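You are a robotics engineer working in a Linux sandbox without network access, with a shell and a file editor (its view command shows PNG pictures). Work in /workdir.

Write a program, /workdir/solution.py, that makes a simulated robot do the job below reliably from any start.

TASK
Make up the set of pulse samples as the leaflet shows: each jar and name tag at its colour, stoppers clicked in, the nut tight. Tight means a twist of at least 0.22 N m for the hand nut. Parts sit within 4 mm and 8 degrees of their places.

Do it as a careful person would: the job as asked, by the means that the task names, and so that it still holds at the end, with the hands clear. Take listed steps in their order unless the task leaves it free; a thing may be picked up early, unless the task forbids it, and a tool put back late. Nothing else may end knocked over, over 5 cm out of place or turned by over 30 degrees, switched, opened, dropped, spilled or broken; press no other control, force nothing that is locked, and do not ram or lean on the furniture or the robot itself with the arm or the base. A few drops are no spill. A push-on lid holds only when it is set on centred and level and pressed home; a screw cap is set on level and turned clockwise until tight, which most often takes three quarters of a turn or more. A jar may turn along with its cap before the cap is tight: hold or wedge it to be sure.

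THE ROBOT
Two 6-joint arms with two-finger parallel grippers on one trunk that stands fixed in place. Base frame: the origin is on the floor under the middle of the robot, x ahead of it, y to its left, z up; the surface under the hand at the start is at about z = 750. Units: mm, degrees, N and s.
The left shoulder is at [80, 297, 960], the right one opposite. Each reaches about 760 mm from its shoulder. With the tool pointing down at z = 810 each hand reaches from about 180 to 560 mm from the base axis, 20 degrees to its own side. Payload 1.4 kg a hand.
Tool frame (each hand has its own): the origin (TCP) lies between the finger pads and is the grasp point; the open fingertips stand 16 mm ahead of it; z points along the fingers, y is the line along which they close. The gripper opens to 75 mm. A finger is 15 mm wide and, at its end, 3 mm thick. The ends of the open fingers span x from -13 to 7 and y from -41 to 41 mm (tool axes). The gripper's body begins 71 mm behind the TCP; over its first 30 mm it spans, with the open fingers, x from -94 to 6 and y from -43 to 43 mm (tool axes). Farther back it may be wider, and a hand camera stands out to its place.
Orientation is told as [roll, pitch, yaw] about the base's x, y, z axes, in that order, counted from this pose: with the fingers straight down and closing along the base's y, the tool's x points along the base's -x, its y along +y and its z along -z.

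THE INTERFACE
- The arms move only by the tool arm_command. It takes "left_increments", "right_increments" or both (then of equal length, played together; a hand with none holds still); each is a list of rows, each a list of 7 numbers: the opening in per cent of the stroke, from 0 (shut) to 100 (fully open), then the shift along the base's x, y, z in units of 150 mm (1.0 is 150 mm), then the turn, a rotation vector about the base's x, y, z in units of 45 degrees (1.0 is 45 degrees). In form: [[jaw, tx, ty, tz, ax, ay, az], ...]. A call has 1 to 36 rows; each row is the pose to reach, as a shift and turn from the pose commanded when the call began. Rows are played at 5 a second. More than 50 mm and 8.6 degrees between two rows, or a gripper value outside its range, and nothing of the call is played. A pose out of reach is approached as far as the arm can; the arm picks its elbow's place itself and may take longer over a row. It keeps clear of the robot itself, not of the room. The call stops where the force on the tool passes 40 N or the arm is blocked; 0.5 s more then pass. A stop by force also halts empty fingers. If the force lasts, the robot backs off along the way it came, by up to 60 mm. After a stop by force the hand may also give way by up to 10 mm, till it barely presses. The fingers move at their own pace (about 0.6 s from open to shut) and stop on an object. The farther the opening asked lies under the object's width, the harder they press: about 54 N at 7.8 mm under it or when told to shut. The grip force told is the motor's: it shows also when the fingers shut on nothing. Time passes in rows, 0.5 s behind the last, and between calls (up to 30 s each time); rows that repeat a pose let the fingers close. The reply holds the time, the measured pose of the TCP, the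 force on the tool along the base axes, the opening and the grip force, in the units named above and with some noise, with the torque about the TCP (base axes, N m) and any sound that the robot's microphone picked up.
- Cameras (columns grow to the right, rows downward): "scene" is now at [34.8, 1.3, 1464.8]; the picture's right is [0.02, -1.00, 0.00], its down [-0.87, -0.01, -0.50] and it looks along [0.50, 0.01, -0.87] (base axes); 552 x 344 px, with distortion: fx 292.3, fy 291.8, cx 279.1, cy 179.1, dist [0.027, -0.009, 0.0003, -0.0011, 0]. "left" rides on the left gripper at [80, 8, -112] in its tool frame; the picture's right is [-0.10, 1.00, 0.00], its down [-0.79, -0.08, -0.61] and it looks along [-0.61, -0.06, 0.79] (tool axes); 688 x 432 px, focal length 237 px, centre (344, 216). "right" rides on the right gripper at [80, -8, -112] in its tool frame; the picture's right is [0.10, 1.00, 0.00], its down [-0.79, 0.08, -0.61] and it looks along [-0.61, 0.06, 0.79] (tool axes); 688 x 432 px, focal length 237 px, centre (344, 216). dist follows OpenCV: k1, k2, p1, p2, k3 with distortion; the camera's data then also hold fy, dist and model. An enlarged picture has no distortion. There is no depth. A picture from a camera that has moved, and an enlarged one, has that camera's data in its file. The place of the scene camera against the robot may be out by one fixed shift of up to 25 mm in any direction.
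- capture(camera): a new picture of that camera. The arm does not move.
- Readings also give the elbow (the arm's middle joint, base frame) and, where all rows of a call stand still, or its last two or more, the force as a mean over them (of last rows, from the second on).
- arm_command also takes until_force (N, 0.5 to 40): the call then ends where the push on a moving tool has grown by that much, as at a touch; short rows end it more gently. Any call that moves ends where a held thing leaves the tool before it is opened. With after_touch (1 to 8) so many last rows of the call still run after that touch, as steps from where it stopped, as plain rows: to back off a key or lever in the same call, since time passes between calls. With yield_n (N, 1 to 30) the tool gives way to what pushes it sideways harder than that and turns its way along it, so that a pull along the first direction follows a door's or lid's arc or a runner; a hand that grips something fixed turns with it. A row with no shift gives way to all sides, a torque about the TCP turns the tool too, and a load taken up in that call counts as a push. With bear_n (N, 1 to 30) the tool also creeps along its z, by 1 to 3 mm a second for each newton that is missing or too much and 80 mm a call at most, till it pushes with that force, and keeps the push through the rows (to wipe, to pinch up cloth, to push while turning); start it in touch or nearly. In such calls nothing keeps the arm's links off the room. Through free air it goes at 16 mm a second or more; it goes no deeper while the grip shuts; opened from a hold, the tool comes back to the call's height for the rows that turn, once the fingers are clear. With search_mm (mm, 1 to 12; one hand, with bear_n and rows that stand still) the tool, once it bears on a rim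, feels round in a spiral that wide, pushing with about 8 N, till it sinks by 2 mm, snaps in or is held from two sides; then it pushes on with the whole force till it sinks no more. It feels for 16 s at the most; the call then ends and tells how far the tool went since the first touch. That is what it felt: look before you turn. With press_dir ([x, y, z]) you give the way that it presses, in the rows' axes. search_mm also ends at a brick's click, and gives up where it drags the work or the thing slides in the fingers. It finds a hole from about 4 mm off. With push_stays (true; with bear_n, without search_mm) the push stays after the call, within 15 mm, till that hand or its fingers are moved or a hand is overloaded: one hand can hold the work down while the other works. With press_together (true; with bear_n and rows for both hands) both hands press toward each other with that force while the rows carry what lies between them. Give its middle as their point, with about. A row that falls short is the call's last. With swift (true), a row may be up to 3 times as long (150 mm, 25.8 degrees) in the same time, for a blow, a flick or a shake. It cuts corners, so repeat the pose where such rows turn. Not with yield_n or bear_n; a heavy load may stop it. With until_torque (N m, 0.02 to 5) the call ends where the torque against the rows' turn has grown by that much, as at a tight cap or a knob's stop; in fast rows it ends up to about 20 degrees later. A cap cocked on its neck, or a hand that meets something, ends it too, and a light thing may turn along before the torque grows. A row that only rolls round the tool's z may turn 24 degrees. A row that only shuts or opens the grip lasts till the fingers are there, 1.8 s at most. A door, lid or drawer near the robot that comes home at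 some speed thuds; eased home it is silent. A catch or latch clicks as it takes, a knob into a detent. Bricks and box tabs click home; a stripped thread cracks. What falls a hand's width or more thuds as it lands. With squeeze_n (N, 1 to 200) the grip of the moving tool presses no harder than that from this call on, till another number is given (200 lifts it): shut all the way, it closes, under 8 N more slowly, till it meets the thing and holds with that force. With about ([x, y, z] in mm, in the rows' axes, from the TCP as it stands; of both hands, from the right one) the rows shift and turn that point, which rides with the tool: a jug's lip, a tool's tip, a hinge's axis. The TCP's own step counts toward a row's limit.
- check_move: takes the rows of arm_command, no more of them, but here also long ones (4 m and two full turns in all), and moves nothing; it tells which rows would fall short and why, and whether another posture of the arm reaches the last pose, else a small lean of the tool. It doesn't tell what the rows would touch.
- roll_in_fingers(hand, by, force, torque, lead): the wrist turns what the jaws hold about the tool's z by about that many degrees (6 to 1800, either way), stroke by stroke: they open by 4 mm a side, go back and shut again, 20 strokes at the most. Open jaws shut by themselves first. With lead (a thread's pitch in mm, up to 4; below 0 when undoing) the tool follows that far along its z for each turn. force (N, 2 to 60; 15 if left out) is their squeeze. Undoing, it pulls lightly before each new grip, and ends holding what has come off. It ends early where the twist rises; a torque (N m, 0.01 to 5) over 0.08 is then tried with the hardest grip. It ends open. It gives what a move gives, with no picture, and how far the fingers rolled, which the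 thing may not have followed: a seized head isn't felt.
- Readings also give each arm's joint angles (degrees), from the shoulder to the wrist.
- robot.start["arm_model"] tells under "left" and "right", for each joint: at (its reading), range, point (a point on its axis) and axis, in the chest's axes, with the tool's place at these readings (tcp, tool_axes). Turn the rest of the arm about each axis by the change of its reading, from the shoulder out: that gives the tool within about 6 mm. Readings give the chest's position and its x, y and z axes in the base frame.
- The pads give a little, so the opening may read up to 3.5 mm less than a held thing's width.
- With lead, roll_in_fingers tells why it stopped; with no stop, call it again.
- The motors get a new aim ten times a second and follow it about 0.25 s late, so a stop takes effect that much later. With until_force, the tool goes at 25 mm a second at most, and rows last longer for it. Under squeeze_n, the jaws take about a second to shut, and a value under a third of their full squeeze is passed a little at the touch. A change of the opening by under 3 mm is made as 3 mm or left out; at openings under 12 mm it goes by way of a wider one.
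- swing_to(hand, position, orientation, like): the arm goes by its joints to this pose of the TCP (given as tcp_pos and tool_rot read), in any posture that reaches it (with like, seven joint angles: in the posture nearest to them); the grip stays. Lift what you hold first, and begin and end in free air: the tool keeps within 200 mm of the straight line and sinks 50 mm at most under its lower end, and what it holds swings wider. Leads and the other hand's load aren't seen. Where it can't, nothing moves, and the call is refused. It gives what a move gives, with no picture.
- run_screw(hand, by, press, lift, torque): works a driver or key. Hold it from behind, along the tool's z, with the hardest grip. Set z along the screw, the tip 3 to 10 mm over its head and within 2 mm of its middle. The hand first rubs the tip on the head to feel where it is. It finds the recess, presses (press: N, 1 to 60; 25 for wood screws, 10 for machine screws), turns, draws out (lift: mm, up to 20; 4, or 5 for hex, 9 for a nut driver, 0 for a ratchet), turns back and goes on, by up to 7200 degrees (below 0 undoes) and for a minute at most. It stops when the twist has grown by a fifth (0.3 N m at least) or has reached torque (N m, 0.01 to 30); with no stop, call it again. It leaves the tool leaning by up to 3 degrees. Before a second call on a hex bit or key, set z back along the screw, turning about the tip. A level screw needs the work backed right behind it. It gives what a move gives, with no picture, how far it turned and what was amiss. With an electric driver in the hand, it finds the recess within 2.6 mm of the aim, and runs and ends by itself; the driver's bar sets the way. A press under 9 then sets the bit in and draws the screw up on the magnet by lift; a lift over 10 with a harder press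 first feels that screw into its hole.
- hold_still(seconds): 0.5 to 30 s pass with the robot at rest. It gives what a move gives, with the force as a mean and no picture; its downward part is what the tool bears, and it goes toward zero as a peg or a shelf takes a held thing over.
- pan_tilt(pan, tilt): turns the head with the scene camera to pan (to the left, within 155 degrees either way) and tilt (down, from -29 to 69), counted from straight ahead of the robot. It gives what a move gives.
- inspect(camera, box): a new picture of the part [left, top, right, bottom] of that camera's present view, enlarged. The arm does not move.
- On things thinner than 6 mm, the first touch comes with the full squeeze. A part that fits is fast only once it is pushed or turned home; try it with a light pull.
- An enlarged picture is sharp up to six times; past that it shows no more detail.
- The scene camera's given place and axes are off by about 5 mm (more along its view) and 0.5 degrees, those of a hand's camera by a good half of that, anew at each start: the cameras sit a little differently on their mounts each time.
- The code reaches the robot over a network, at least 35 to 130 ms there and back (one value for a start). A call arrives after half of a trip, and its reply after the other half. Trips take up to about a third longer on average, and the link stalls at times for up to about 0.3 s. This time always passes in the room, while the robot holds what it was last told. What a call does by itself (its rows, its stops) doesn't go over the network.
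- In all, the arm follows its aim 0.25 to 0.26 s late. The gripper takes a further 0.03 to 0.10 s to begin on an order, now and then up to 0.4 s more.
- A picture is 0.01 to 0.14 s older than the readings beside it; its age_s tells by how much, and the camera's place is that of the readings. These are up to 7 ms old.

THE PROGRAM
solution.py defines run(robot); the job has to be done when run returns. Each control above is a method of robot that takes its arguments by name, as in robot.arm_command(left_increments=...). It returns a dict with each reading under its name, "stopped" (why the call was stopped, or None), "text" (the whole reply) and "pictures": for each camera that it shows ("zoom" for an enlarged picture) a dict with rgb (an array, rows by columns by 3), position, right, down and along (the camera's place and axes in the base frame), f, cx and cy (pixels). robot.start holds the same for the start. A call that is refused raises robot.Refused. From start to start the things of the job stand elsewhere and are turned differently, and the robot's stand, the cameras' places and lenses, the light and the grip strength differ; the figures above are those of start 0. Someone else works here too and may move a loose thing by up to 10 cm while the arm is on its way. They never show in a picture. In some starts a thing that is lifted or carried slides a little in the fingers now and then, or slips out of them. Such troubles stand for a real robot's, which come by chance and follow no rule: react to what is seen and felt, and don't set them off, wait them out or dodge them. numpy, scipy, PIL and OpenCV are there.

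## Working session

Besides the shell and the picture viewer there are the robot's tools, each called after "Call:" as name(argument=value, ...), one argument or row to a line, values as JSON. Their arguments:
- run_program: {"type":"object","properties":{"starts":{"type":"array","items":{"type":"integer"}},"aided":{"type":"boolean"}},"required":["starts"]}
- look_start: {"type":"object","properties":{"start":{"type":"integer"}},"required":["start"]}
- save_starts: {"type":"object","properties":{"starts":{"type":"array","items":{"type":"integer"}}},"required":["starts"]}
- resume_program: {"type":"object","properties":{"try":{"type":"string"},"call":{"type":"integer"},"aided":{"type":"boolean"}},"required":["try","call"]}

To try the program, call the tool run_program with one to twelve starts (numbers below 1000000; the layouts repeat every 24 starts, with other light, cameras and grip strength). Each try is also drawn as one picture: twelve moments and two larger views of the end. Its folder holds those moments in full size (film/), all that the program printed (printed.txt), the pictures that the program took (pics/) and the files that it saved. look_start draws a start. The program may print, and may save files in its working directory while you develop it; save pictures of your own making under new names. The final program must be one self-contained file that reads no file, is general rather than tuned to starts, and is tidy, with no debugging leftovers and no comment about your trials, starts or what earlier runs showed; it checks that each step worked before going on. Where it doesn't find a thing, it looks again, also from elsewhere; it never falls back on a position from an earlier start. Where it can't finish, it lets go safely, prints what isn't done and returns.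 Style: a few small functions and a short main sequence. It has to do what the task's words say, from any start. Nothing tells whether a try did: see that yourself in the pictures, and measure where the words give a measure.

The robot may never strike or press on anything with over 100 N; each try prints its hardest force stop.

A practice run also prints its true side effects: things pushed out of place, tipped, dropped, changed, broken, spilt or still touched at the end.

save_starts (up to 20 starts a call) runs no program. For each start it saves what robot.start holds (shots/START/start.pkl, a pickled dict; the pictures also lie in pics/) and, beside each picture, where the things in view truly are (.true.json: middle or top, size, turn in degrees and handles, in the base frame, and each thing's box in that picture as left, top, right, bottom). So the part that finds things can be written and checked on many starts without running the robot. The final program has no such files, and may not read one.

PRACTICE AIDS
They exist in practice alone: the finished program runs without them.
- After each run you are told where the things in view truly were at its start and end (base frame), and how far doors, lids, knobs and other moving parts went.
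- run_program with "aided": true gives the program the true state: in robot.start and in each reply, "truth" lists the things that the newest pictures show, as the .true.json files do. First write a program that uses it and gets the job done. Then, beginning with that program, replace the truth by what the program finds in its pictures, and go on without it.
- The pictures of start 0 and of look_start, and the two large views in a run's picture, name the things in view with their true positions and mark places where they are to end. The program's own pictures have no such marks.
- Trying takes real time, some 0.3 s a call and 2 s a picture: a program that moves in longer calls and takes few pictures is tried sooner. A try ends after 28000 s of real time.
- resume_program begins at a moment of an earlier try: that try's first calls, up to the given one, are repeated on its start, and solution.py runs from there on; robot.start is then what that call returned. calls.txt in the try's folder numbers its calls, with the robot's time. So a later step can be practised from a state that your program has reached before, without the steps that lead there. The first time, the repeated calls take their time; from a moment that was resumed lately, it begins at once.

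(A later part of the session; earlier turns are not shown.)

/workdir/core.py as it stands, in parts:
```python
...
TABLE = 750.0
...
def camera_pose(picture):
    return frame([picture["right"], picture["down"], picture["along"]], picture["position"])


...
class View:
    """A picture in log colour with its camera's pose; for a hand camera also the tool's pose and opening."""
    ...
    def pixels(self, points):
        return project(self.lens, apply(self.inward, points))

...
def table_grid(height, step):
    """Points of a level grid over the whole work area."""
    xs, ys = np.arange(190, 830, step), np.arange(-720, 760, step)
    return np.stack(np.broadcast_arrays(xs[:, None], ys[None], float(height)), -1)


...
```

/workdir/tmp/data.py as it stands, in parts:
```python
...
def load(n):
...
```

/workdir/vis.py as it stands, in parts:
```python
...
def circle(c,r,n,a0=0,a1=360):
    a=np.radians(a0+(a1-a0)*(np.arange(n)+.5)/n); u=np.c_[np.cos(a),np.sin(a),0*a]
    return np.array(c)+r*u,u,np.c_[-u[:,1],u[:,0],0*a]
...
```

```bash
cd /workdir && cat src/b_vision.py; ls runs/049_start230/pics | grep png | sed -n 28,42p
```

```text
# ---------------------------------------------------------------- pictures

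def shade(name):
    return np.log(np.array(RGB[name]) + 12.0)


def tint(colours):
    return colours @ (np.eye(3) - 1 / 3).astype(colours.dtype)


def log_colour(picture):
    return cv2.GaussianBlur(np.log(picture["rgb"].astype(np.float32) + 12), (0, 0), 0.7)


def balance_of(picture):
    """What has to be added to a picture's log colour to give the mat its proper colour."""
    offsets = shade("mat") - log_colour(picture)[::4, ::4].reshape(-1, 3)
    greenish = offsets[np.abs(offsets @ [1, -1, 0] - 0.06) < 0.13]
    return np.median(greenish, 0) if len(greenish) > 100 else np.zeros(3)


def camera_pose(picture):
    return frame([picture["right"], picture["down"], picture["along"]], picture["position"])


def project(lens, points):
    """Pixels of points given in the camera's frame."""
    x, y = np.moveaxis(points[..., :2] / np.maximum(points[..., 2:], 1.0), -1, 0)
    if "dist" in lens:
        k1, k2, p1, p2, k3 = lens["dist"]
        r = np.minimum(x * x + y * y, 2.5)
        g = 1 + k1 * r + k2 * r ** 2 + k3 * r ** 3
        x, y = x * g + 2 * p1 * x * y + p2 * (r + 2 * x * x), y * g + p1 * (r + 2 * y * y) + 2 * p2 * x * y
    return np.stack([x * lens["f"] + lens["cx"], y * lens.get("fy", lens["f"]) + lens["cy"]], -1) - 0.5


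def enlarge(robot, camera, middle, zoom):
    """An enlarged picture around a point given in the camera's frame."""
    lens = robot.start["pictures"][camera]
    size = np.array(lens["rgb"].shape[1::-1])
    half = size / zoom / 2
    centre = np.clip(project(lens, middle), half, size - half)
    box = [int(round(v)) for v in np.r_[centre - half, centre + half]]
    return robot.inspect(camera=camera, box=box)["pictures"]["zoom"]


def finger_back(z):
    """How far the wedge of a finger reaches along the tool's x."""
    return np.interp(z, [-48, -35, -14, 16], [-94, -68, -38, -7])


def finger_thickness(z):
    return np.interp(z, [-48, -12, 16], [22, 7, 2.5])


class View:
    """A picture in log colour with its camera's pose; for a hand camera also the tool's pose and opening."""

    def __init__(self, picture, camera, balance=0.0, tool=None, opening=0.0):
        self.lens, self.camera, self.tool, self.opening = picture, camera, tool, opening
        self.image = (log_colour(picture) + balance).astype(np.float32)
        self.eye, self.inward, self.faces, self.screens = camera[:3, 3], inverse(camera), {}, []

    def face(self, colour):
        """A map of how far each pixel has this colour, in light or in shade."""
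        if colour not in self.faces:
            seen, wanted = tint(self.image), tint(shade(colour)).astype(np.float32)
            light = self.image.mean(-1) - shade("mat").mean()
            if colour == "black":
                member = np.exp(-((seen - wanted) ** 2).sum(-1) / 0.03) * np.clip((-0.2 - light) / 0.25, 0, 1)
            elif colour == "white":
                member = np.interp(np.linalg.norm(seen - wanted, axis=-1), [0.05, 0.12], [1, 0])
                member = np.maximum(member * np.clip((0.4 + light) / 0.25, 0, 1), member ** 0.3 * (light > 0.4))
            else:
                along = seen @ wanted / (wanted @ wanted)
                across = ((seen - along[..., None] * wanted) ** 2).sum(-1) / (wanted @ wanted + 0.1)
                member = np.exp(-across / 0.06) * np.interp(along, [0.5, 0.7, 1.8, 2.2], [0, 1, 1, 0])
            self.faces[colour] = member.astype(np.float32)
        return self.faces[colour]

    def pixels(self, points):
        return project(self.lens, apply(self.inward, points))

    def scale(self, point):
        """Pixels to the millimetre at a point."""
        return self.lens["f"] / max(apply(self.inward, point)[2], 30.0)

    def sample(self, pixels, image=None):
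        image = self.image if image is None else image
        grid = pixels.astype(np.float32)
        return cv2.remap(image, grid[..., 0], grid[..., 1], cv2.INTER_LINEAR, borderMode=cv2.BORDER_REPLICATE)

    def mind(self, solids, point):
        """Notes the round obstacles that may hide what lies about a point."""
        near = distances(solids, np.linspace(self.eye, point, 12)).min(0) < 35
        self.screens = solids[near & (solids[:, 4] == 0)]

    def shows(self, points):
        """Which points are inside the picture and behind neither an obstacle nor the gripper."""
        pixels = self.pixels(points)
        seen = (pixels > 3).all(-1) & (pixels < np.array(self.image.shape[1::-1]) - 4).all(-1)
        seen &= apply(self.inward, points)[..., 2] > 20
        if len(self.screens):
            spots = np.linspace(self.eye, points, 32)[2:-1].reshape(-1, 3)
            seen &= distances(self.screens, spots).reshape(29, len(points), -1).min((0, 2)) > 1.5
        if self.tool is not None:
            eye, ends = apply(inverse(self.tool), self.eye), apply(inverse(self.tool), points)
            for level in (-90, -75, -62, -50, -40, -30, -22, -15, -8, -2, 4, 9, 13, 17):
                share = (level - eye[2]) / np.maximum(ends[..., 2] - eye[2], 1e-3)
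                x, y, _ = np.moveaxis(eye + share[..., None] * (ends - eye), -1, 0)
                side = np.abs(y) - self.opening / 2
                solid = (side > 1.5) & (side < finger_thickness(level) + 3) if level > -60 else side < 25
                seen &= ~(solid & (share < 1) & (x < 8) & (x > finger_back(level) - 2))
        return seen


# ---------------------------------------------------------------- outlines and their fit

def arc(centre, radius, count, first=0.0, last=360.0, outward=1):
    """Edge points, each with its tangent and the way out of the face that it bounds."""
    angle = np.radians(first + (last - first) * (np.arange(count) + 0.5) / count)
    ray = np.c_[np.cos(angle), np.sin(angle), 0 * angle]
    return np.stack([np.array(centre) + radius * ray, np.cross([0, 0, 1], ray), outward * ray], 1)


def line(first, last, outward, count):
    first, along = np.array(first, float), np.subtract(last, first)
    return np.array([(first + along * (k + 0.5) / count, along / np.linalg.norm(along), outward)
                     for k in range(count)])


def between(edges, inside, outside):
    """Edges with the change of colour that is to be met across them."""
    change = np.broadcast_to(shade(outside) - shade(inside), (len(edges), 1, 3))
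    return np.concatenate([edges, change], 1)


def flanks(radius, low, high, eye):
    """The two upright edges of a cylinder as an eye sees it."""
    toward, spread = np.arctan2(eye[1], eye[0]), np.arccos(min(radius / np.hypot(*eye[:2]), 1))
    rays = [np.array([np.cos(angle), np.sin(angle), 0]) for angle in (toward - spread, toward + spread)]
    return np.concatenate([line(radius * ray + [0, 0, low], radius * ray + [0, 0, high], ray, int(high - low) // 2 + 1)
                           for ray in rays])


def turned_outline(profile, eye, creases):
    """The silhouette, or all edges in sight, of a turned body with this profile of (radius, height) pairs."""
    corners = np.array([(0, 0), *profile, (0, profile[-1][1])], float)
    steps = np.diff(corners, axis=0)
    normals = steps[:, ::-1] * [1, -1] / np.linalg.norm(steps, axis=1)[:, None]
    parts = [flanks(r, low + 0.5, high - 0.5, eye) for (r, low), (s, high) in zip(profile, profile[1:]) if r == s]
    for (radius, height), (outward, upward) in zip(profile, normals[:-1] + normals[1:]):
        parts.append(arc((0, 0, height), radius, int(3 * radius), outward=outward))
        parts[-1][:, 2, 2] = upward
    edges = np.concatenate(parts)
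    beside = edges[:, 0] + 0.25 * edges[:, 2]
    rays = (beside - eye) / np.linalg.norm(beside - eye, axis=1)[:, None]
    spots = beside + np.arange(-35, 0.1 if creases else 35, 0.5)[:, None, None] * rays
    inside = np.hypot(spots[..., 0], spots[..., 1]) < np.interp(spots[..., 2], *corners[1:-1].T[::-1], 0, 0)
    return edges[~inside.any(0)]


def block_outline(low, high, eye, corner, creases):
    """The silhouette, or all edges in sight, of a block between two corners; the edges' ends are left out."""
    bounds, parts = np.array([low, high], float), []
    facing = [eye < bounds[0], eye > bounds[1]]
    for axis, (a, b) in enumerate(((1, 2), (0, 2), (0, 1))):
        length = high[axis] - low[axis] - 2 * corner
        for i, j in np.ndindex(2, 2):
            if 0 < int(facing[i][a]) + int(facing[j][b]) < 2 + creases and length > 0:
                ends, outward = bounds + [[corner], [-corner]], np.zeros(3)
                ends[:, a], ends[:, b], outward[[a, b]] = bounds[i, a], bounds[j, b], (2 * i - 1, 2 * j - 1)
                parts.append(line(*ends, outward, int(2.5 * length ** 0.6)))
    return np.concatenate(parts)


def tray_outline():
    parts = [between(line((34.4, -212, 0), (34.4, 212, 0), (1, 0, 0), 50), "wood", "mat"),
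             between(line((-60.9, -212, -0.9), (-60.9, 212, -0.9), (-1, 0, 0), 60), "wood", "flank")]
    for colour, y in POCKET_Y.items():
        parts += [between(arc((0, y, 0), 30.85, 48), colour, "wood"),
                  between(arc((0, y, 0.1), 25.15, 24), "wood", colour)]
        for s in (1, -1):
            x, end = SLOT_X + 3.2 * s, y + 22.85 * s
            parts += [between(line((x, y - 20, -0.7), (x, y + 20, -0.7), (s, 0, 0), 10), "slot", "wood"),
                      between(line((-48, end, -0.7), (-44, end, -0.7), (0, s, 0), 3), "slot", "wood")]
    parts += [between(line((-52, 221.8 * s, -0.5), (26, 221.8 * s, -0.5), (0, s, 0), 16), "wood", "mat")
              for s in (1, -1)]
    return np.concatenate(parts)


def finger_outline():
    """The outline of the fully opened fingers, in the tool's frame."""
    parts = []
    for s in (1, -1):
        parts += [line((5.5, 40.9 * s, 14), (5.5, 45.1 * s, -9.5), (0, s, 0), 14),
                  line((5.5, 46.1 * s, -13.1), (5.3, 57.2 * s, -39.3), (0, s, 0), 14),
                  line((5.5, 39.3 * s, 15.9), (5.5, 40.2 * s, 15.9), (0, 0, 1), 4),
                  line((-8.7, 38.1 * s, 14.6), (-37, 39.6 * s, -13.4), (0, -s, 0), 14)]
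    return between(np.concatenate(parts), "finger", "mat")


TRAY = tray_outline()


def drawn(view, outline, where):
    """Pixels, outward normals in the picture and visibility of an outline at a pose."""
    points = apply(where, outline[:, 0])
    pixels = view.pixels(points)
    along, out = (view.pixels(points + 0.1 * outline[:, k] @ where[:3, :3].T) - pixels for k in (1, 2))
    normals = np.c_[along[:, 1], -along[:, 0]]
    normals *= np.sign((normals * out).sum(1, keepdims=True)) / (np.linalg.norm(normals, axis=1)[:, None] + 1e-12)
    return pixels, normals, view.shows(points)


def likeness(change, wanted):
    """How much of the wanted change of colour a change holds, less what it holds besides."""
    size = np.linalg.norm(wanted, axis=-1)
    along = (change * wanted).sum(-1) / size
    return (along - np.sqrt(np.maximum((change ** 2).sum(-1) - along ** 2, 0))) / size


def contrast(change):
    return np.sqrt((change ** 2).sum(-1) + 5 * (tint(change) ** 2).sum(-1))


def stepping_out(change, inner, outer):
    """How well a change of colour fits the edge of a face, given how far either side has the face's colour."""
    return np.tanh(contrast(change) / 0.45) * inner * (1 - 0.5 * outer)


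def find_edges(view, pixels, normals, wanted, reach, face=None):
    """Where the edge lies along each normal, and whether it is a clear one.

    An edge is a step out of a face, given a map of its colour; else the wanted change of colour; else any step.
    """
    steps = np.arange(-2 * int(reach + 3), 2 * int(reach + 3) + 1) / 2
    spots = pixels[:, None] + steps[:, None] * normals[:, None]
    profile = view.sample(spots)
    change = profile[:, 6:] - profile[:, :-6]
    if face is not None:
        member = view.sample(spots, face)
        score = stepping_out(change, member[:, :-6], member[:, 6:])
    elif wanted.size:
        score = np.minimum(likeness(change, wanted), 1.2)
    else:
        score = contrast(change)
        score = np.tanh(score / 0.16 - 0.3) * (score == cv2.dilate(score, np.ones((1, 7))))
    best = np.argmax(score * (1 - 0.3 * (steps[3:-3] / reach) ** 2), 1)
    rows = np.arange(len(best))
    slope = (np.diff(np.exp(profile), axis=1) * change[rows, best][:, None]).sum(2)
    middles = steps[:-1] + 0.25
    weight = np.maximum(slope, 0) ** 2 * (np.abs(middles - steps[best + 3][:, None]) < 2.1)
    return (weight * middles).sum(1) / (weight.sum(1) + 1e-9), score[rows, best] > 0.2


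def fit(view, outline, guess, spread, reaches=(8, 5, 3, 2), face=None, start=None):
    """The pose at which an outline lies on the picture's edges, and the share and number of points that do.

    spread tells how far each of the guess's six freedoms may be off (mm, degrees), in the thing's own axes.
    """
    stiffness = (0.5 / (np.array(spread, float) * [1, 1, 1, DEG, DEG, DEG])) ** 2
    where, good, seen = guess if start is None else start, np.zeros(0), np.zeros(0)
    for reach in reaches:
        pixels, normals, seen = drawn(view, outline, where)
        if seen.sum() < 10:
            return guess, 0.0, 0
        offset, clear = find_edges(view, pixels[seen], normals[seen], outline[seen, 3:], reach, face)
        targets = (pixels[seen] + offset[:, None] * normals[seen])[clear]
        normals, points = normals[seen][clear], outline[seen, 0][clear]
        for _ in range(4):
            now = view.pixels(apply(where, points))
            error = ((targets - now) * normals).sum(1)
            pull = np.transpose([((view.pixels(apply(where, points + 0.1 * axis)) - now) * normals).sum(1) * 10
                                 for axis in np.eye(3)])
            rows = np.c_[pull, np.cross(points, pull)]
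            weight = 1 / (1 + (error / (0.25 * reach)) ** 2) ** 2
            drift = inverse(guess) @ where
            step = np.linalg.solve(rows.T @ (rows * weight[:, None]) + np.diag(stiffness),
                                   rows.T @ (error * weight) - stiffness * np.r_[drift[:3, 3], rotvec(drift)])
            where = where @ pose(step[:3], step[3:])
        good = np.abs(error) < 0.45 * reach
    return where, good.sum() / max(seen.sum(), 36), int(good.sum())


def scores(view, outline, poses, face=None):
    """How well an outline lies on the picture's edges at each of these poses."""
    middle = poses[len(poses) // 2]
    _, normals, seen = drawn(view, outline, middle)
    if seen.sum() < 10:
        return np.zeros(len(poses))
    keep = np.flatnonzero(seen)[::seen.sum() // (240 if outline.shape[1] > 3 else 80) + 1]
    pixels = view.pixels(outline[keep, 0] @ poses[:, :3, :3].transpose(0, 2, 1) + poses[:, None, :3, 3])
    offset = normals[keep] * max(1.7, 1.3 * view.scale(middle[:3, 3]))
    inner, outer = pixels - offset, pixels + offset
    change = view.sample(outer) - view.sample(inner)
    if face is not None:
        return stepping_out(change, view.sample(inner, face), view.sample(outer, face)).mean(1)
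    if outline.shape[1] > 3:
        return np.clip(likeness(change, outline[keep, 3]), 0, 0.6).mean(1)
    along = offset[:, ::-1] * [1, -1]
    grain = contrast(view.sample(pixels + along) - view.sample(pixels - along))
    return np.tanh((contrast(change) - grain) / 0.25).mean(1)


def best_of(view, outline, poses, face=None):
    """The one of these poses at which an outline lies best on the picture's edges, and its score."""
    score = scores(view, outline, poses, face)
    return poses[score.argmax()], score.max()


def around(guess, xs=(0,), ys=(0,), zs=(0,), turns=((0, 0, 0),)):
    """Poses on a grid round a guess, in its own axes."""
    shifts = np.stack(np.meshgrid(xs, ys, zs, indexing="ij"), -1).reshape(-1, 3)
    poses = np.repeat([pose(turn=turn) for turn in turns], len(shifts), 0)
    poses[:, :3, 3] = np.tile(shifts, (len(turns), 1))
    return guess @ poses


def span(half, step):
    return np.arange(-(half // step), half // step + 1) * step


def swivel(view, outline, guess, reach):
    """The guess, turned about the camera by up to reach degrees to where the outline matches best."""
    grid, found = span(reach, 160 / view.lens["f"]) * DEG, []
    for roll in span(reach, 1.5) * DEG:
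        turns = np.array([pose(turn=(a, b, roll)) for a in grid for b in grid])
        found.append(best_of(view, outline, view.camera @ turns @ view.inward @ guess))
    return max(found, key=lambda entry: entry[1])[0]


def shuffle(view, outline, guess):
    """The guess, moved over the table to where the outline matches best."""
    turns = [(0, 0, turn * DEG) for turn in span(3, 1)]
    return best_of(view, outline, around(guess, span(20, 2), span(20, 2), turns=turns))[0]


056_right.png
059_right.png
061_right.png
065_scene.png
066_zoom.png
067_scene.png
068_zoom.png
069_zoom.png
070_zoom.png
071_zoom.png
072_zoom.png
073_zoom.png
077_zoom.png
081_zoom.png
086_zoom.png
```

```bash
cd /workdir && python3 - <<'E'
import cv2,numpy as np,json,sys
sys.path.insert(0,'/workdir')
from core import *
d='runs/049_start230/pics/'
a=cv2.imread(d+'067_scene.png'); b=cv2.imread(d+'070_zoom.png')
print(a.shape,b.shape)
import pickle,glob
bn,_,_=pickle.load(open(sorted(glob.glob('runs/049_start230/ck/*.pkl'),key=lambda f:int(f.split('/')[-1][:-4]))[0],'rb'))
j=json.load(open(d+'067_scene.json')); j['rgb']=a[...,::-1]
v=View(j,bn.head.shift@camera_pose(j)@bn.head.twist)
g=table_grid(TABLE,4.0); rim=cv2.findContours(bn.table.astype(np.uint8),cv2.RETR_EXTERNAL,cv2.CHAIN_APPROX_NONE)[0][0][:,0]
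a=cv2.resize(a,None,fx=2,fy=2)
for p in v.pixels(g[rim[:,1],rim[:,0]]): cv2.circle(a,tuple((2*p).astype(int)),1,(255,0,255),-1)
cv2.circle(a,tuple((2*v.pixels(np.array([205,-692,772.]))).astype(int)),12,(0,255,255),1)
cv2.imwrite('tmp/v.png',a)
E
```

```text
(344, 552, 3) (347, 552, 3)Traceback (most recent call last):
  File "<stdin>", line 8, in <module>
AttributeError: Can't get attribute 'Refused' on <module '__main__' from '<stdin>'>
```

View /workdir/tmp/v.png

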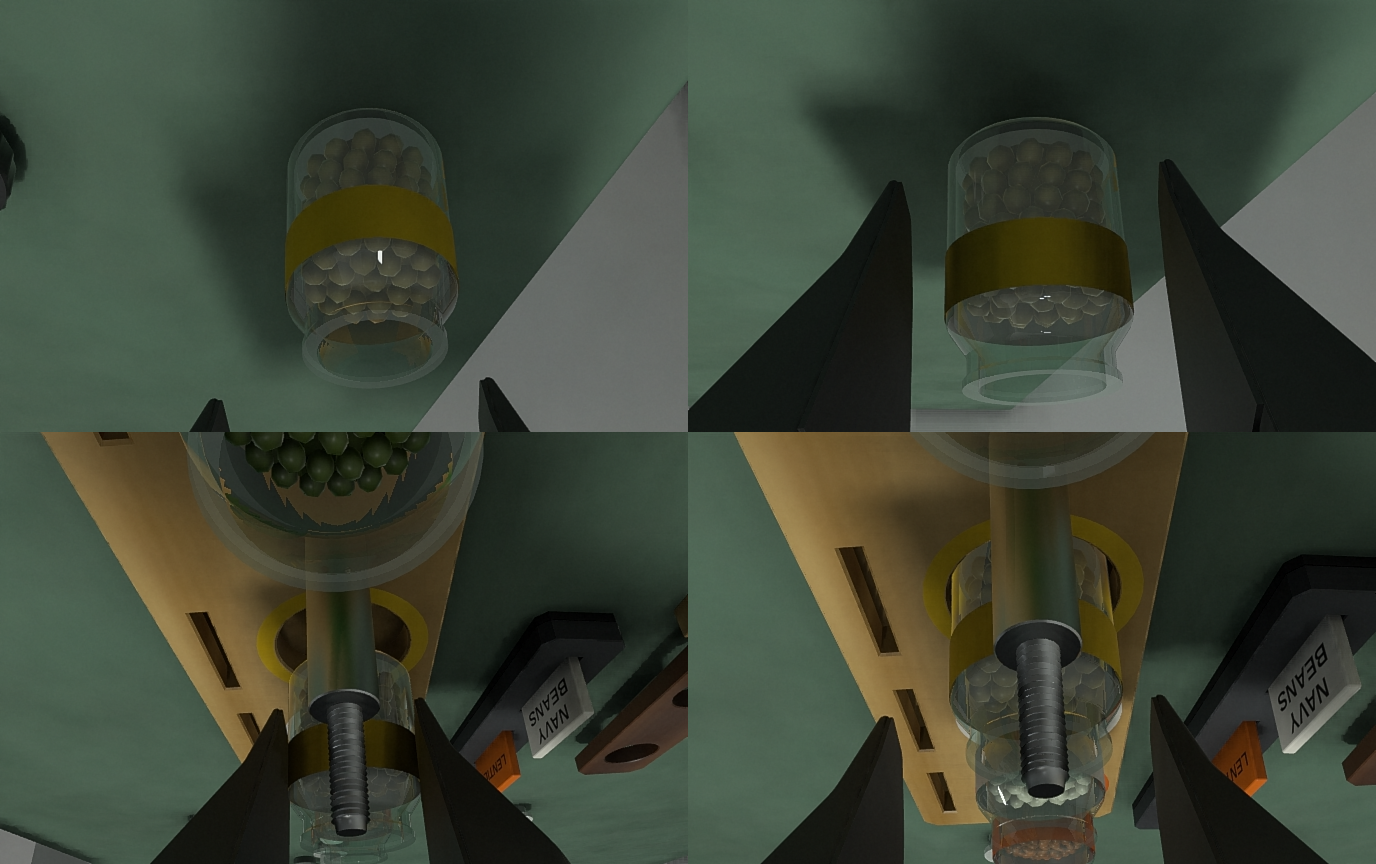

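```bash
cd /workdir && cat > tmp/ck.py <<'E'
import sys,pickle,glob,json,cv2,numpy as np,__main__
sys.path.insert(0,'/workdir')
import core
from core import *
class Refused(Exception): pass
__main__.Refused=Refused
def cks(run): return sorted(glob.glob(f'/workdir/runs/{run}/ck/*.pkl'),key=lambda f:int(f.split('/')[-1][:-4]))
def ck(run,n=None): return pickle.load(open(cks(run)[0] if n is None else f'/workdir/runs/{run}/ck/{n}.pkl','rb'))[0]
E
cd tmp; python3 - <<'E'
from ck import *
d='../runs/049_start230/pics/'
a=cv2.imread(d+'067_scene.png')
bn=ck('049_start230')
j=json.load(open(d+'067_scene.json')); j['rgb']=a[...,::-1]
v=View(j,bn.head.shift@camera_pose(j)@bn.head.twist)
g=table_grid(TABLE,4.0); rim=cv2.findContours(bn.table.astype(np.uint8),cv2.RETR_EXTERNAL,cv2.CHAIN_APPROX_NONE)[0][0][:,0]
a=cv2.resize(a,None,fx=2,fy=2)
for p in v.pixels(g[rim[:,1],rim[:,0]]): cv2.circle(a,tuple((2*p).astype(int)),1,(255,0,255),-1)
cv2.circle(a,tuple((2*v.pixels(np.array([205,-692,772.]))).astype(int)),12,(0,255,255),1)
cv2.imwrite('v.png',a)
E
```

```text
(no output)
```

View /workdir/tmp/v.png

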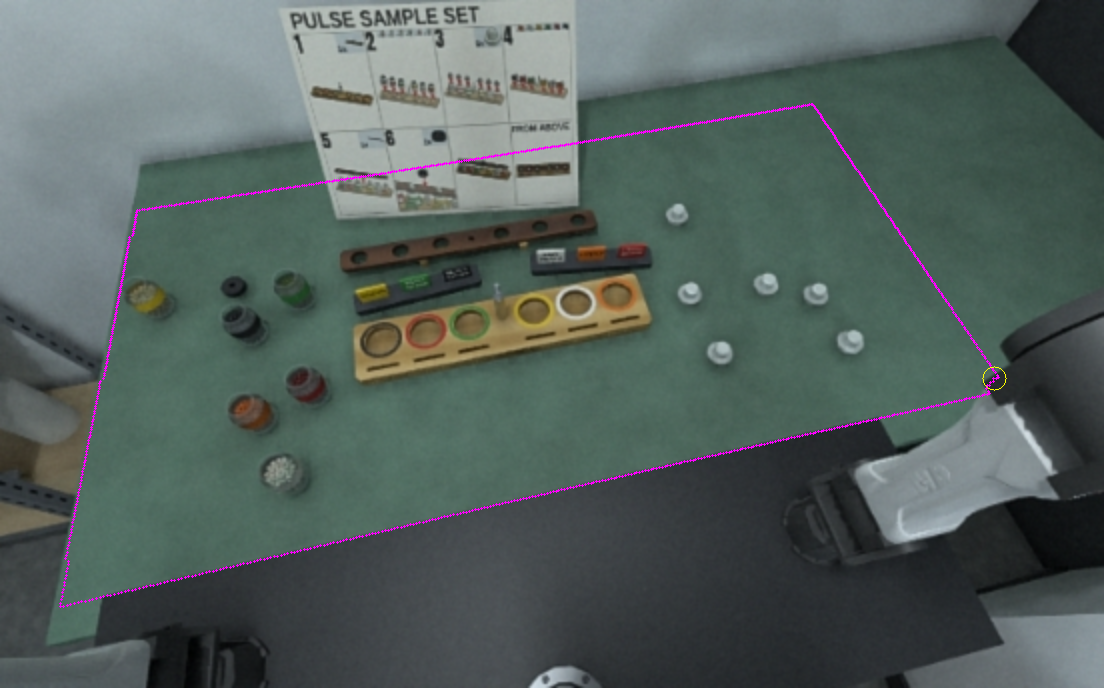

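```bash
cd /workdir; wc -l src/*.py; cat src/d_scene.py src/e_bench.py
```

```text
  121 src/a_base.py
  338 src/b_vision.py
  185 src/b_z_parts.py
  314 src/c_arm.py
  107 src/d_scene.py
   93 src/e_bench.py
  100 src/f_plan.py
  225 src/g_carry.py
   67 src/h_nut.py
   73 src/i_main.py
 1623 total
# ---------------------------------------------------------------- the scene camera

def table_grid(height, step):
    """Points of a level grid over the whole work area."""
    xs, ys = np.arange(190, 830, step), np.arange(-720, 760, step)
    return np.stack(np.broadcast_arrays(xs[:, None], ys[None], float(height)), -1)


def patches(view, mask, height):
    """The patches of a mask, laid onto a level plane; each is a list of points, the largest comes first."""
    grid = table_grid(height, 2.0)
    laid = (view.sample(view.pixels(grid), mask.astype(np.float32)) > 0.5) & view.shows(grid)
    laid = cv2.morphologyEx(laid.astype(np.uint8), cv2.MORPH_CLOSE, np.ones((3, 3)))
    rims = sorted(cv2.findContours(laid, cv2.RETR_EXTERNAL, cv2.CHAIN_APPROX_NONE)[0], key=cv2.contourArea)
    return [grid[cv2.drawContours(0 * laid, [rim], 0, 1, -1) > 0][:, :2] for rim in rims[:-4:-1] if len(rim) > 60]


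def lengthwise(patch, height):
    """The pose in the middle of a long patch, with y along it."""
    across = np.linalg.eigh(np.cov(patch.T))[1][:, 0]
    return at(*patch.mean(0), height, np.arctan2(across[1] * np.sign(across[0]), abs(across[0])))


def clearest(views, point):
    """The view that has this point nearest to its middle."""
    return min(views, key=lambda view: np.abs(2 * view.pixels(point) / view.image.shape[1::-1] - 1).max())


def hunt(views, part, free):
    """The best place for a part on the free cells of the table's grid, and its score."""
    grid = table_grid(TABLE + part.foot + 0.7 * part.height, 4.0)
    share = np.max([view.sample(view.pixels(grid), view.face(part.colour)) * view.shows(grid) for view in views], 0)
    share = cv2.GaussianBlur(share * free, (0, 0), 2.0)
    found = [(None, 0.0)]
    for point in grid[(share > 0.2) & (share == cv2.dilate(share, np.ones((9, 9))))]:
        where, score = part.find(clearest(views, point), at(*point[:2], TABLE + part.foot), 28)
        cell = np.clip(np.round((where[:2, 3] - grid[0, 0, :2]) / 4).astype(int), 0, np.array(free.shape) - 1)
        found.append((where, score * free[tuple(cell)]))
    return max(found, key=lambda entry: entry[1])


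def table_top(view):
    """Which cells of the table's grid lie on the mat."""
    grid = table_grid(TABLE, 4.0)
    mat = np.linalg.norm(tint(view.image) - tint(shade("mat")), axis=-1) < 0.06
    hull = cv2.convexHull(((patches(view, mat, TABLE)[0] - grid[0, 0, :2])[:, ::-1] / 4).astype(np.int32))
    return cv2.erode(cv2.fillConvexPoly(np.zeros(grid.shape[:2], np.uint8), hull, 1), np.ones((5, 5))) > 0


def leaflet(view, tray):
    """The leaflet as an obstacle: a wall over the front edge of the white patch behind the tray."""
    paper = (view.face("white") > 0.3) & (view.image.mean(-1) > shade("mat").mean() + 0.15)
    for patch in patches(view, paper, TABLE):
        if len(patch) > 2000 and abs(patch[:, 1].mean() - tray[1, 3]) < 350 and patch[:, 0].mean() > tray[0, 3]:
            hull = cv2.convexHull(patch.astype(np.float32))[:, 0]
            edges = np.stack([hull, np.roll(hull, 1, 0)], 1)
            front = max(edges, key=lambda e: abs(e[0, 1] - e[1, 1]) * (e[:, 0].mean() < patch[:, 0].mean()))
            wall = lengthwise(np.linspace(*front, 3), TABLE)
            places = apply(inverse(wall), np.c_[patch, 0 * patch[:, 0]])
            sides = np.percentile(places[places[:, 0] < 25, 1], [0, 100])
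            return [solid(wall @ at(100, sides.mean()), 100, np.ptp(sides) / 2, 0, 330)]
    return []


class Head:
    """The scene camera, with the error of its given pose as far as the tray reveals it."""

    def __init__(self, robot):
        self.robot = robot
        self.shift, self.twist, self.balance = np.eye(4), np.eye(4), 0.0
        self.camera = camera_pose(robot.start["pictures"]["scene"])

    def look(self, point=None, zoom=1.0):
        if point is None:
            picture = self.robot.capture(camera="scene")["pictures"]["scene"]
            self.balance = balance_of(picture)
        else:
            picture = enlarge(self.robot, "scene", apply(inverse(self.camera), point), zoom)
        self.camera = self.shift @ camera_pose(picture) @ self.twist
        return View(picture, self.camera, self.balance)

    def find_tray(self, last):
        """The tray's pose, from the long wood-coloured patch and then from its rings and slots."""
        view = self.look()
        wood = patches(view, tint(view.image) @ np.float32([1, 0, -1]) > 0.45, TRAY_TOP)
        guesses = [lengthwise(patch, TRAY_TOP) @ at(16, -8) for patch in wood]
        for guess in guesses if last is None else [last, *guesses]:
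            view = self.look(guess[:3, 3], 2.6)
            if last is None:
                guess, spread = swivel(view, TRAY, guess, 3), (30, 30, 20, 0.4, 0.4, 5)
            else:
                guess, spread = shuffle(view, TRAY, guess), (10, 10, 0.1, 0.01, 0.01, 3)
            seen, share, _ = fit(view, TRAY, guess, spread, (6, 4, 3, 2, 2))
            if share > (0.45 if last is None else 0.25):
                return seen
        return None

    def align(self, seen):
        """Takes the tray as level and at its true height, which corrects the camera; returns its pose."""
        tray = at(*seen[:2, 3], TRAY_TOP, yaw_of(seen))
        given = inverse(self.shift) @ self.camera @ inverse(self.twist)
        self.camera = tray @ inverse(seen) @ self.camera
        self.shift = pose(self.camera[:3, 3] - given[:3, 3])
        self.twist = inverse(self.shift @ given) @ self.camera
        return tray


# ---------------------------------------------------------------- the bench

class Bench:
    """The robot and all that it knows about the things before it."""

    def __init__(self, robot):
        self.robot, self.head = robot, Head(robot)
        # What is worth another try: a failed step, a refused call, or a picture with nothing in it to fit.
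        self.setbacks = (Trouble, robot.Refused, ValueError, IndexError, cv2.error)
        self.arms = [Arm(robot, "left"), Arm(robot, "right")]
        self.jars = [Jar(f"{c} jar", c, at(0, y, POCKET_FLOOR)) for c, y in POCKET_Y.items()]
        self.stoppers = [Stopper(f"stopper of the {jar.name}", "white", raised(jar.home, 53)) for jar in self.jars]
        self.tags = [Tag(f"{c} name tag", c, at(SLOT_X, y, SLOT_FLOOR)) for c, y in POCKET_Y.items()]
        self.bar, self.nut = Bar("keeper bar", "brown", at(z=BAR_TOP - 10)), Nut("hand nut", "black", at(z=BAR_TOP + 8))
        self.parts = [*self.jars, *self.stoppers, *self.tags, self.bar, self.nut]
        self.tray, self.table, self.leaflet, self.stands = None, None, [], {}

    def solids(self, *without):
        """All obstacles but the table and these parts."""
        result = [solid(self.tray @ at(x=-13), 48, 222, 0, 0), solid(self.tray, 0, 0, 8, 54),
                  solid(self.tray, 0, 0, 4, 82), solid(at(), 182, 435, 0, 875),
                  *(solid(at(*arm.points[0]), 0, 0, 60, 200) for arm in self.arms), *self.leaflet]
        for part in self.parts:
            result += self.stands.get(part, [])
            part = part.fallen or part
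            if part.pose is not None and part not in without:
                result += part.solids(part.pose)
        return np.array(result)

    def on_tray(self, where):
        x, y, _ = apply(inverse(self.tray), where[:3, 3])
        return -61 < x < 35 and abs(y) < 222

    def free(self, margin):
        """Which cells of the table's grid are in reach and have this much room round them, over the tags' holders."""
        grid = table_grid(TRAY_TOP - 1, 4.0)
        room = distances(self.solids(), grid.reshape(-1, 3)).min(1).reshape(grid.shape[:2])
        far = np.min([np.linalg.norm(grid[..., :2] - arm.points[0, :2], axis=2) for arm in self.arms], 0)
        return self.table & (room > margin) & (far < REACH)

    def survey(self):
        """Clears the scene camera's view and finds the tray and the parts."""
        for arm in self.arms:
            arm.park()
        seen = self.head.find_tray(self.tray)
        if seen is None:
            raise Trouble("the tray is not to be seen")
        before, self.tray = self.tray, self.head.align(seen) if self.tray is None else seen
        wide = self.head.look()
        if before is None:
            self.table, self.leaflet = table_top(wide), leaflet(wide, self.tray)
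        views = [self.head.look(np.array([x, y, TABLE]), 2.6) for x in (320, 600) for y in (430, 0, -430)]
        for part in self.parts:
            last, part.pose, part.fallen = part.pose, self.tray @ part.home if part.done else None, None
            guess = None if part.done or last is None else self.tray @ inverse(before) @ last
            if guess is not None and self.on_tray(guess):
                where, score = part.find(clearest(views, guess[:3, 3]), guess, 6)
                part.pose = where if score > part.clear else None
        self.search([wide], views)

    def look_around(self):
        """Looks for lost parts from other sides, with the hand cameras."""
        for arm in self.arms:
            views = []
            for x, y, heading in ((330, 480, 10), (420, 300, -10), (360, 100, -25)):
                arm.swing(pointing((x, y * arm.side, 980), heading * DEG * arm.side, -10 * DEG))
                views.append(arm.look())
            arm.park()
            self.search(views, views)

    def lost(self):
        return [part for part in self.parts if part.pose is None and not part.fallen]

    def search(self, wide_views, views):
        """Searches the whole table in these views for the parts whose place is not known."""
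        for part in sorted(self.lost(), key=lambda p: (p.rank, p.colour in ("black", "white"), p.colour)):
            if part is self.bar:
                guesses = [lengthwise(patch, TABLE + part.foot) for wide in wide_views
                           for patch in patches(wide, wide.face("brown") > 0.4, TABLE + 22)]
                found = [part.find(clearest(views, guess[:3, 3]), guess, 14) for guess in guesses]
                where, score = max([(None, 0.0), *found], key=lambda entry: entry[1])
            else:
                where, score = hunt(views, part, self.free(part.room))
            DEBUG('   search', part.name, round(score, 2), None if where is None else where[:3, 3])
            if part in self.jars and score < (0.5 if part.handled else part.clear):
                fallen = FallenJar(part)
                fallen.pose, more = hunt(views, fallen, self.free(fallen.room))
                DEBUG('   search', fallen.name, round(more, 2), None if fallen.pose is None else (fallen.pose[:3, 3], yaw_of(fallen.pose) / DEG))
                part.fallen = fallen if more > max(score + 0.1, fallen.clear) else None
            if score > part.clear and not part.fallen:
                part.pose, self.stands[part] = where, part.stand(where)
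```

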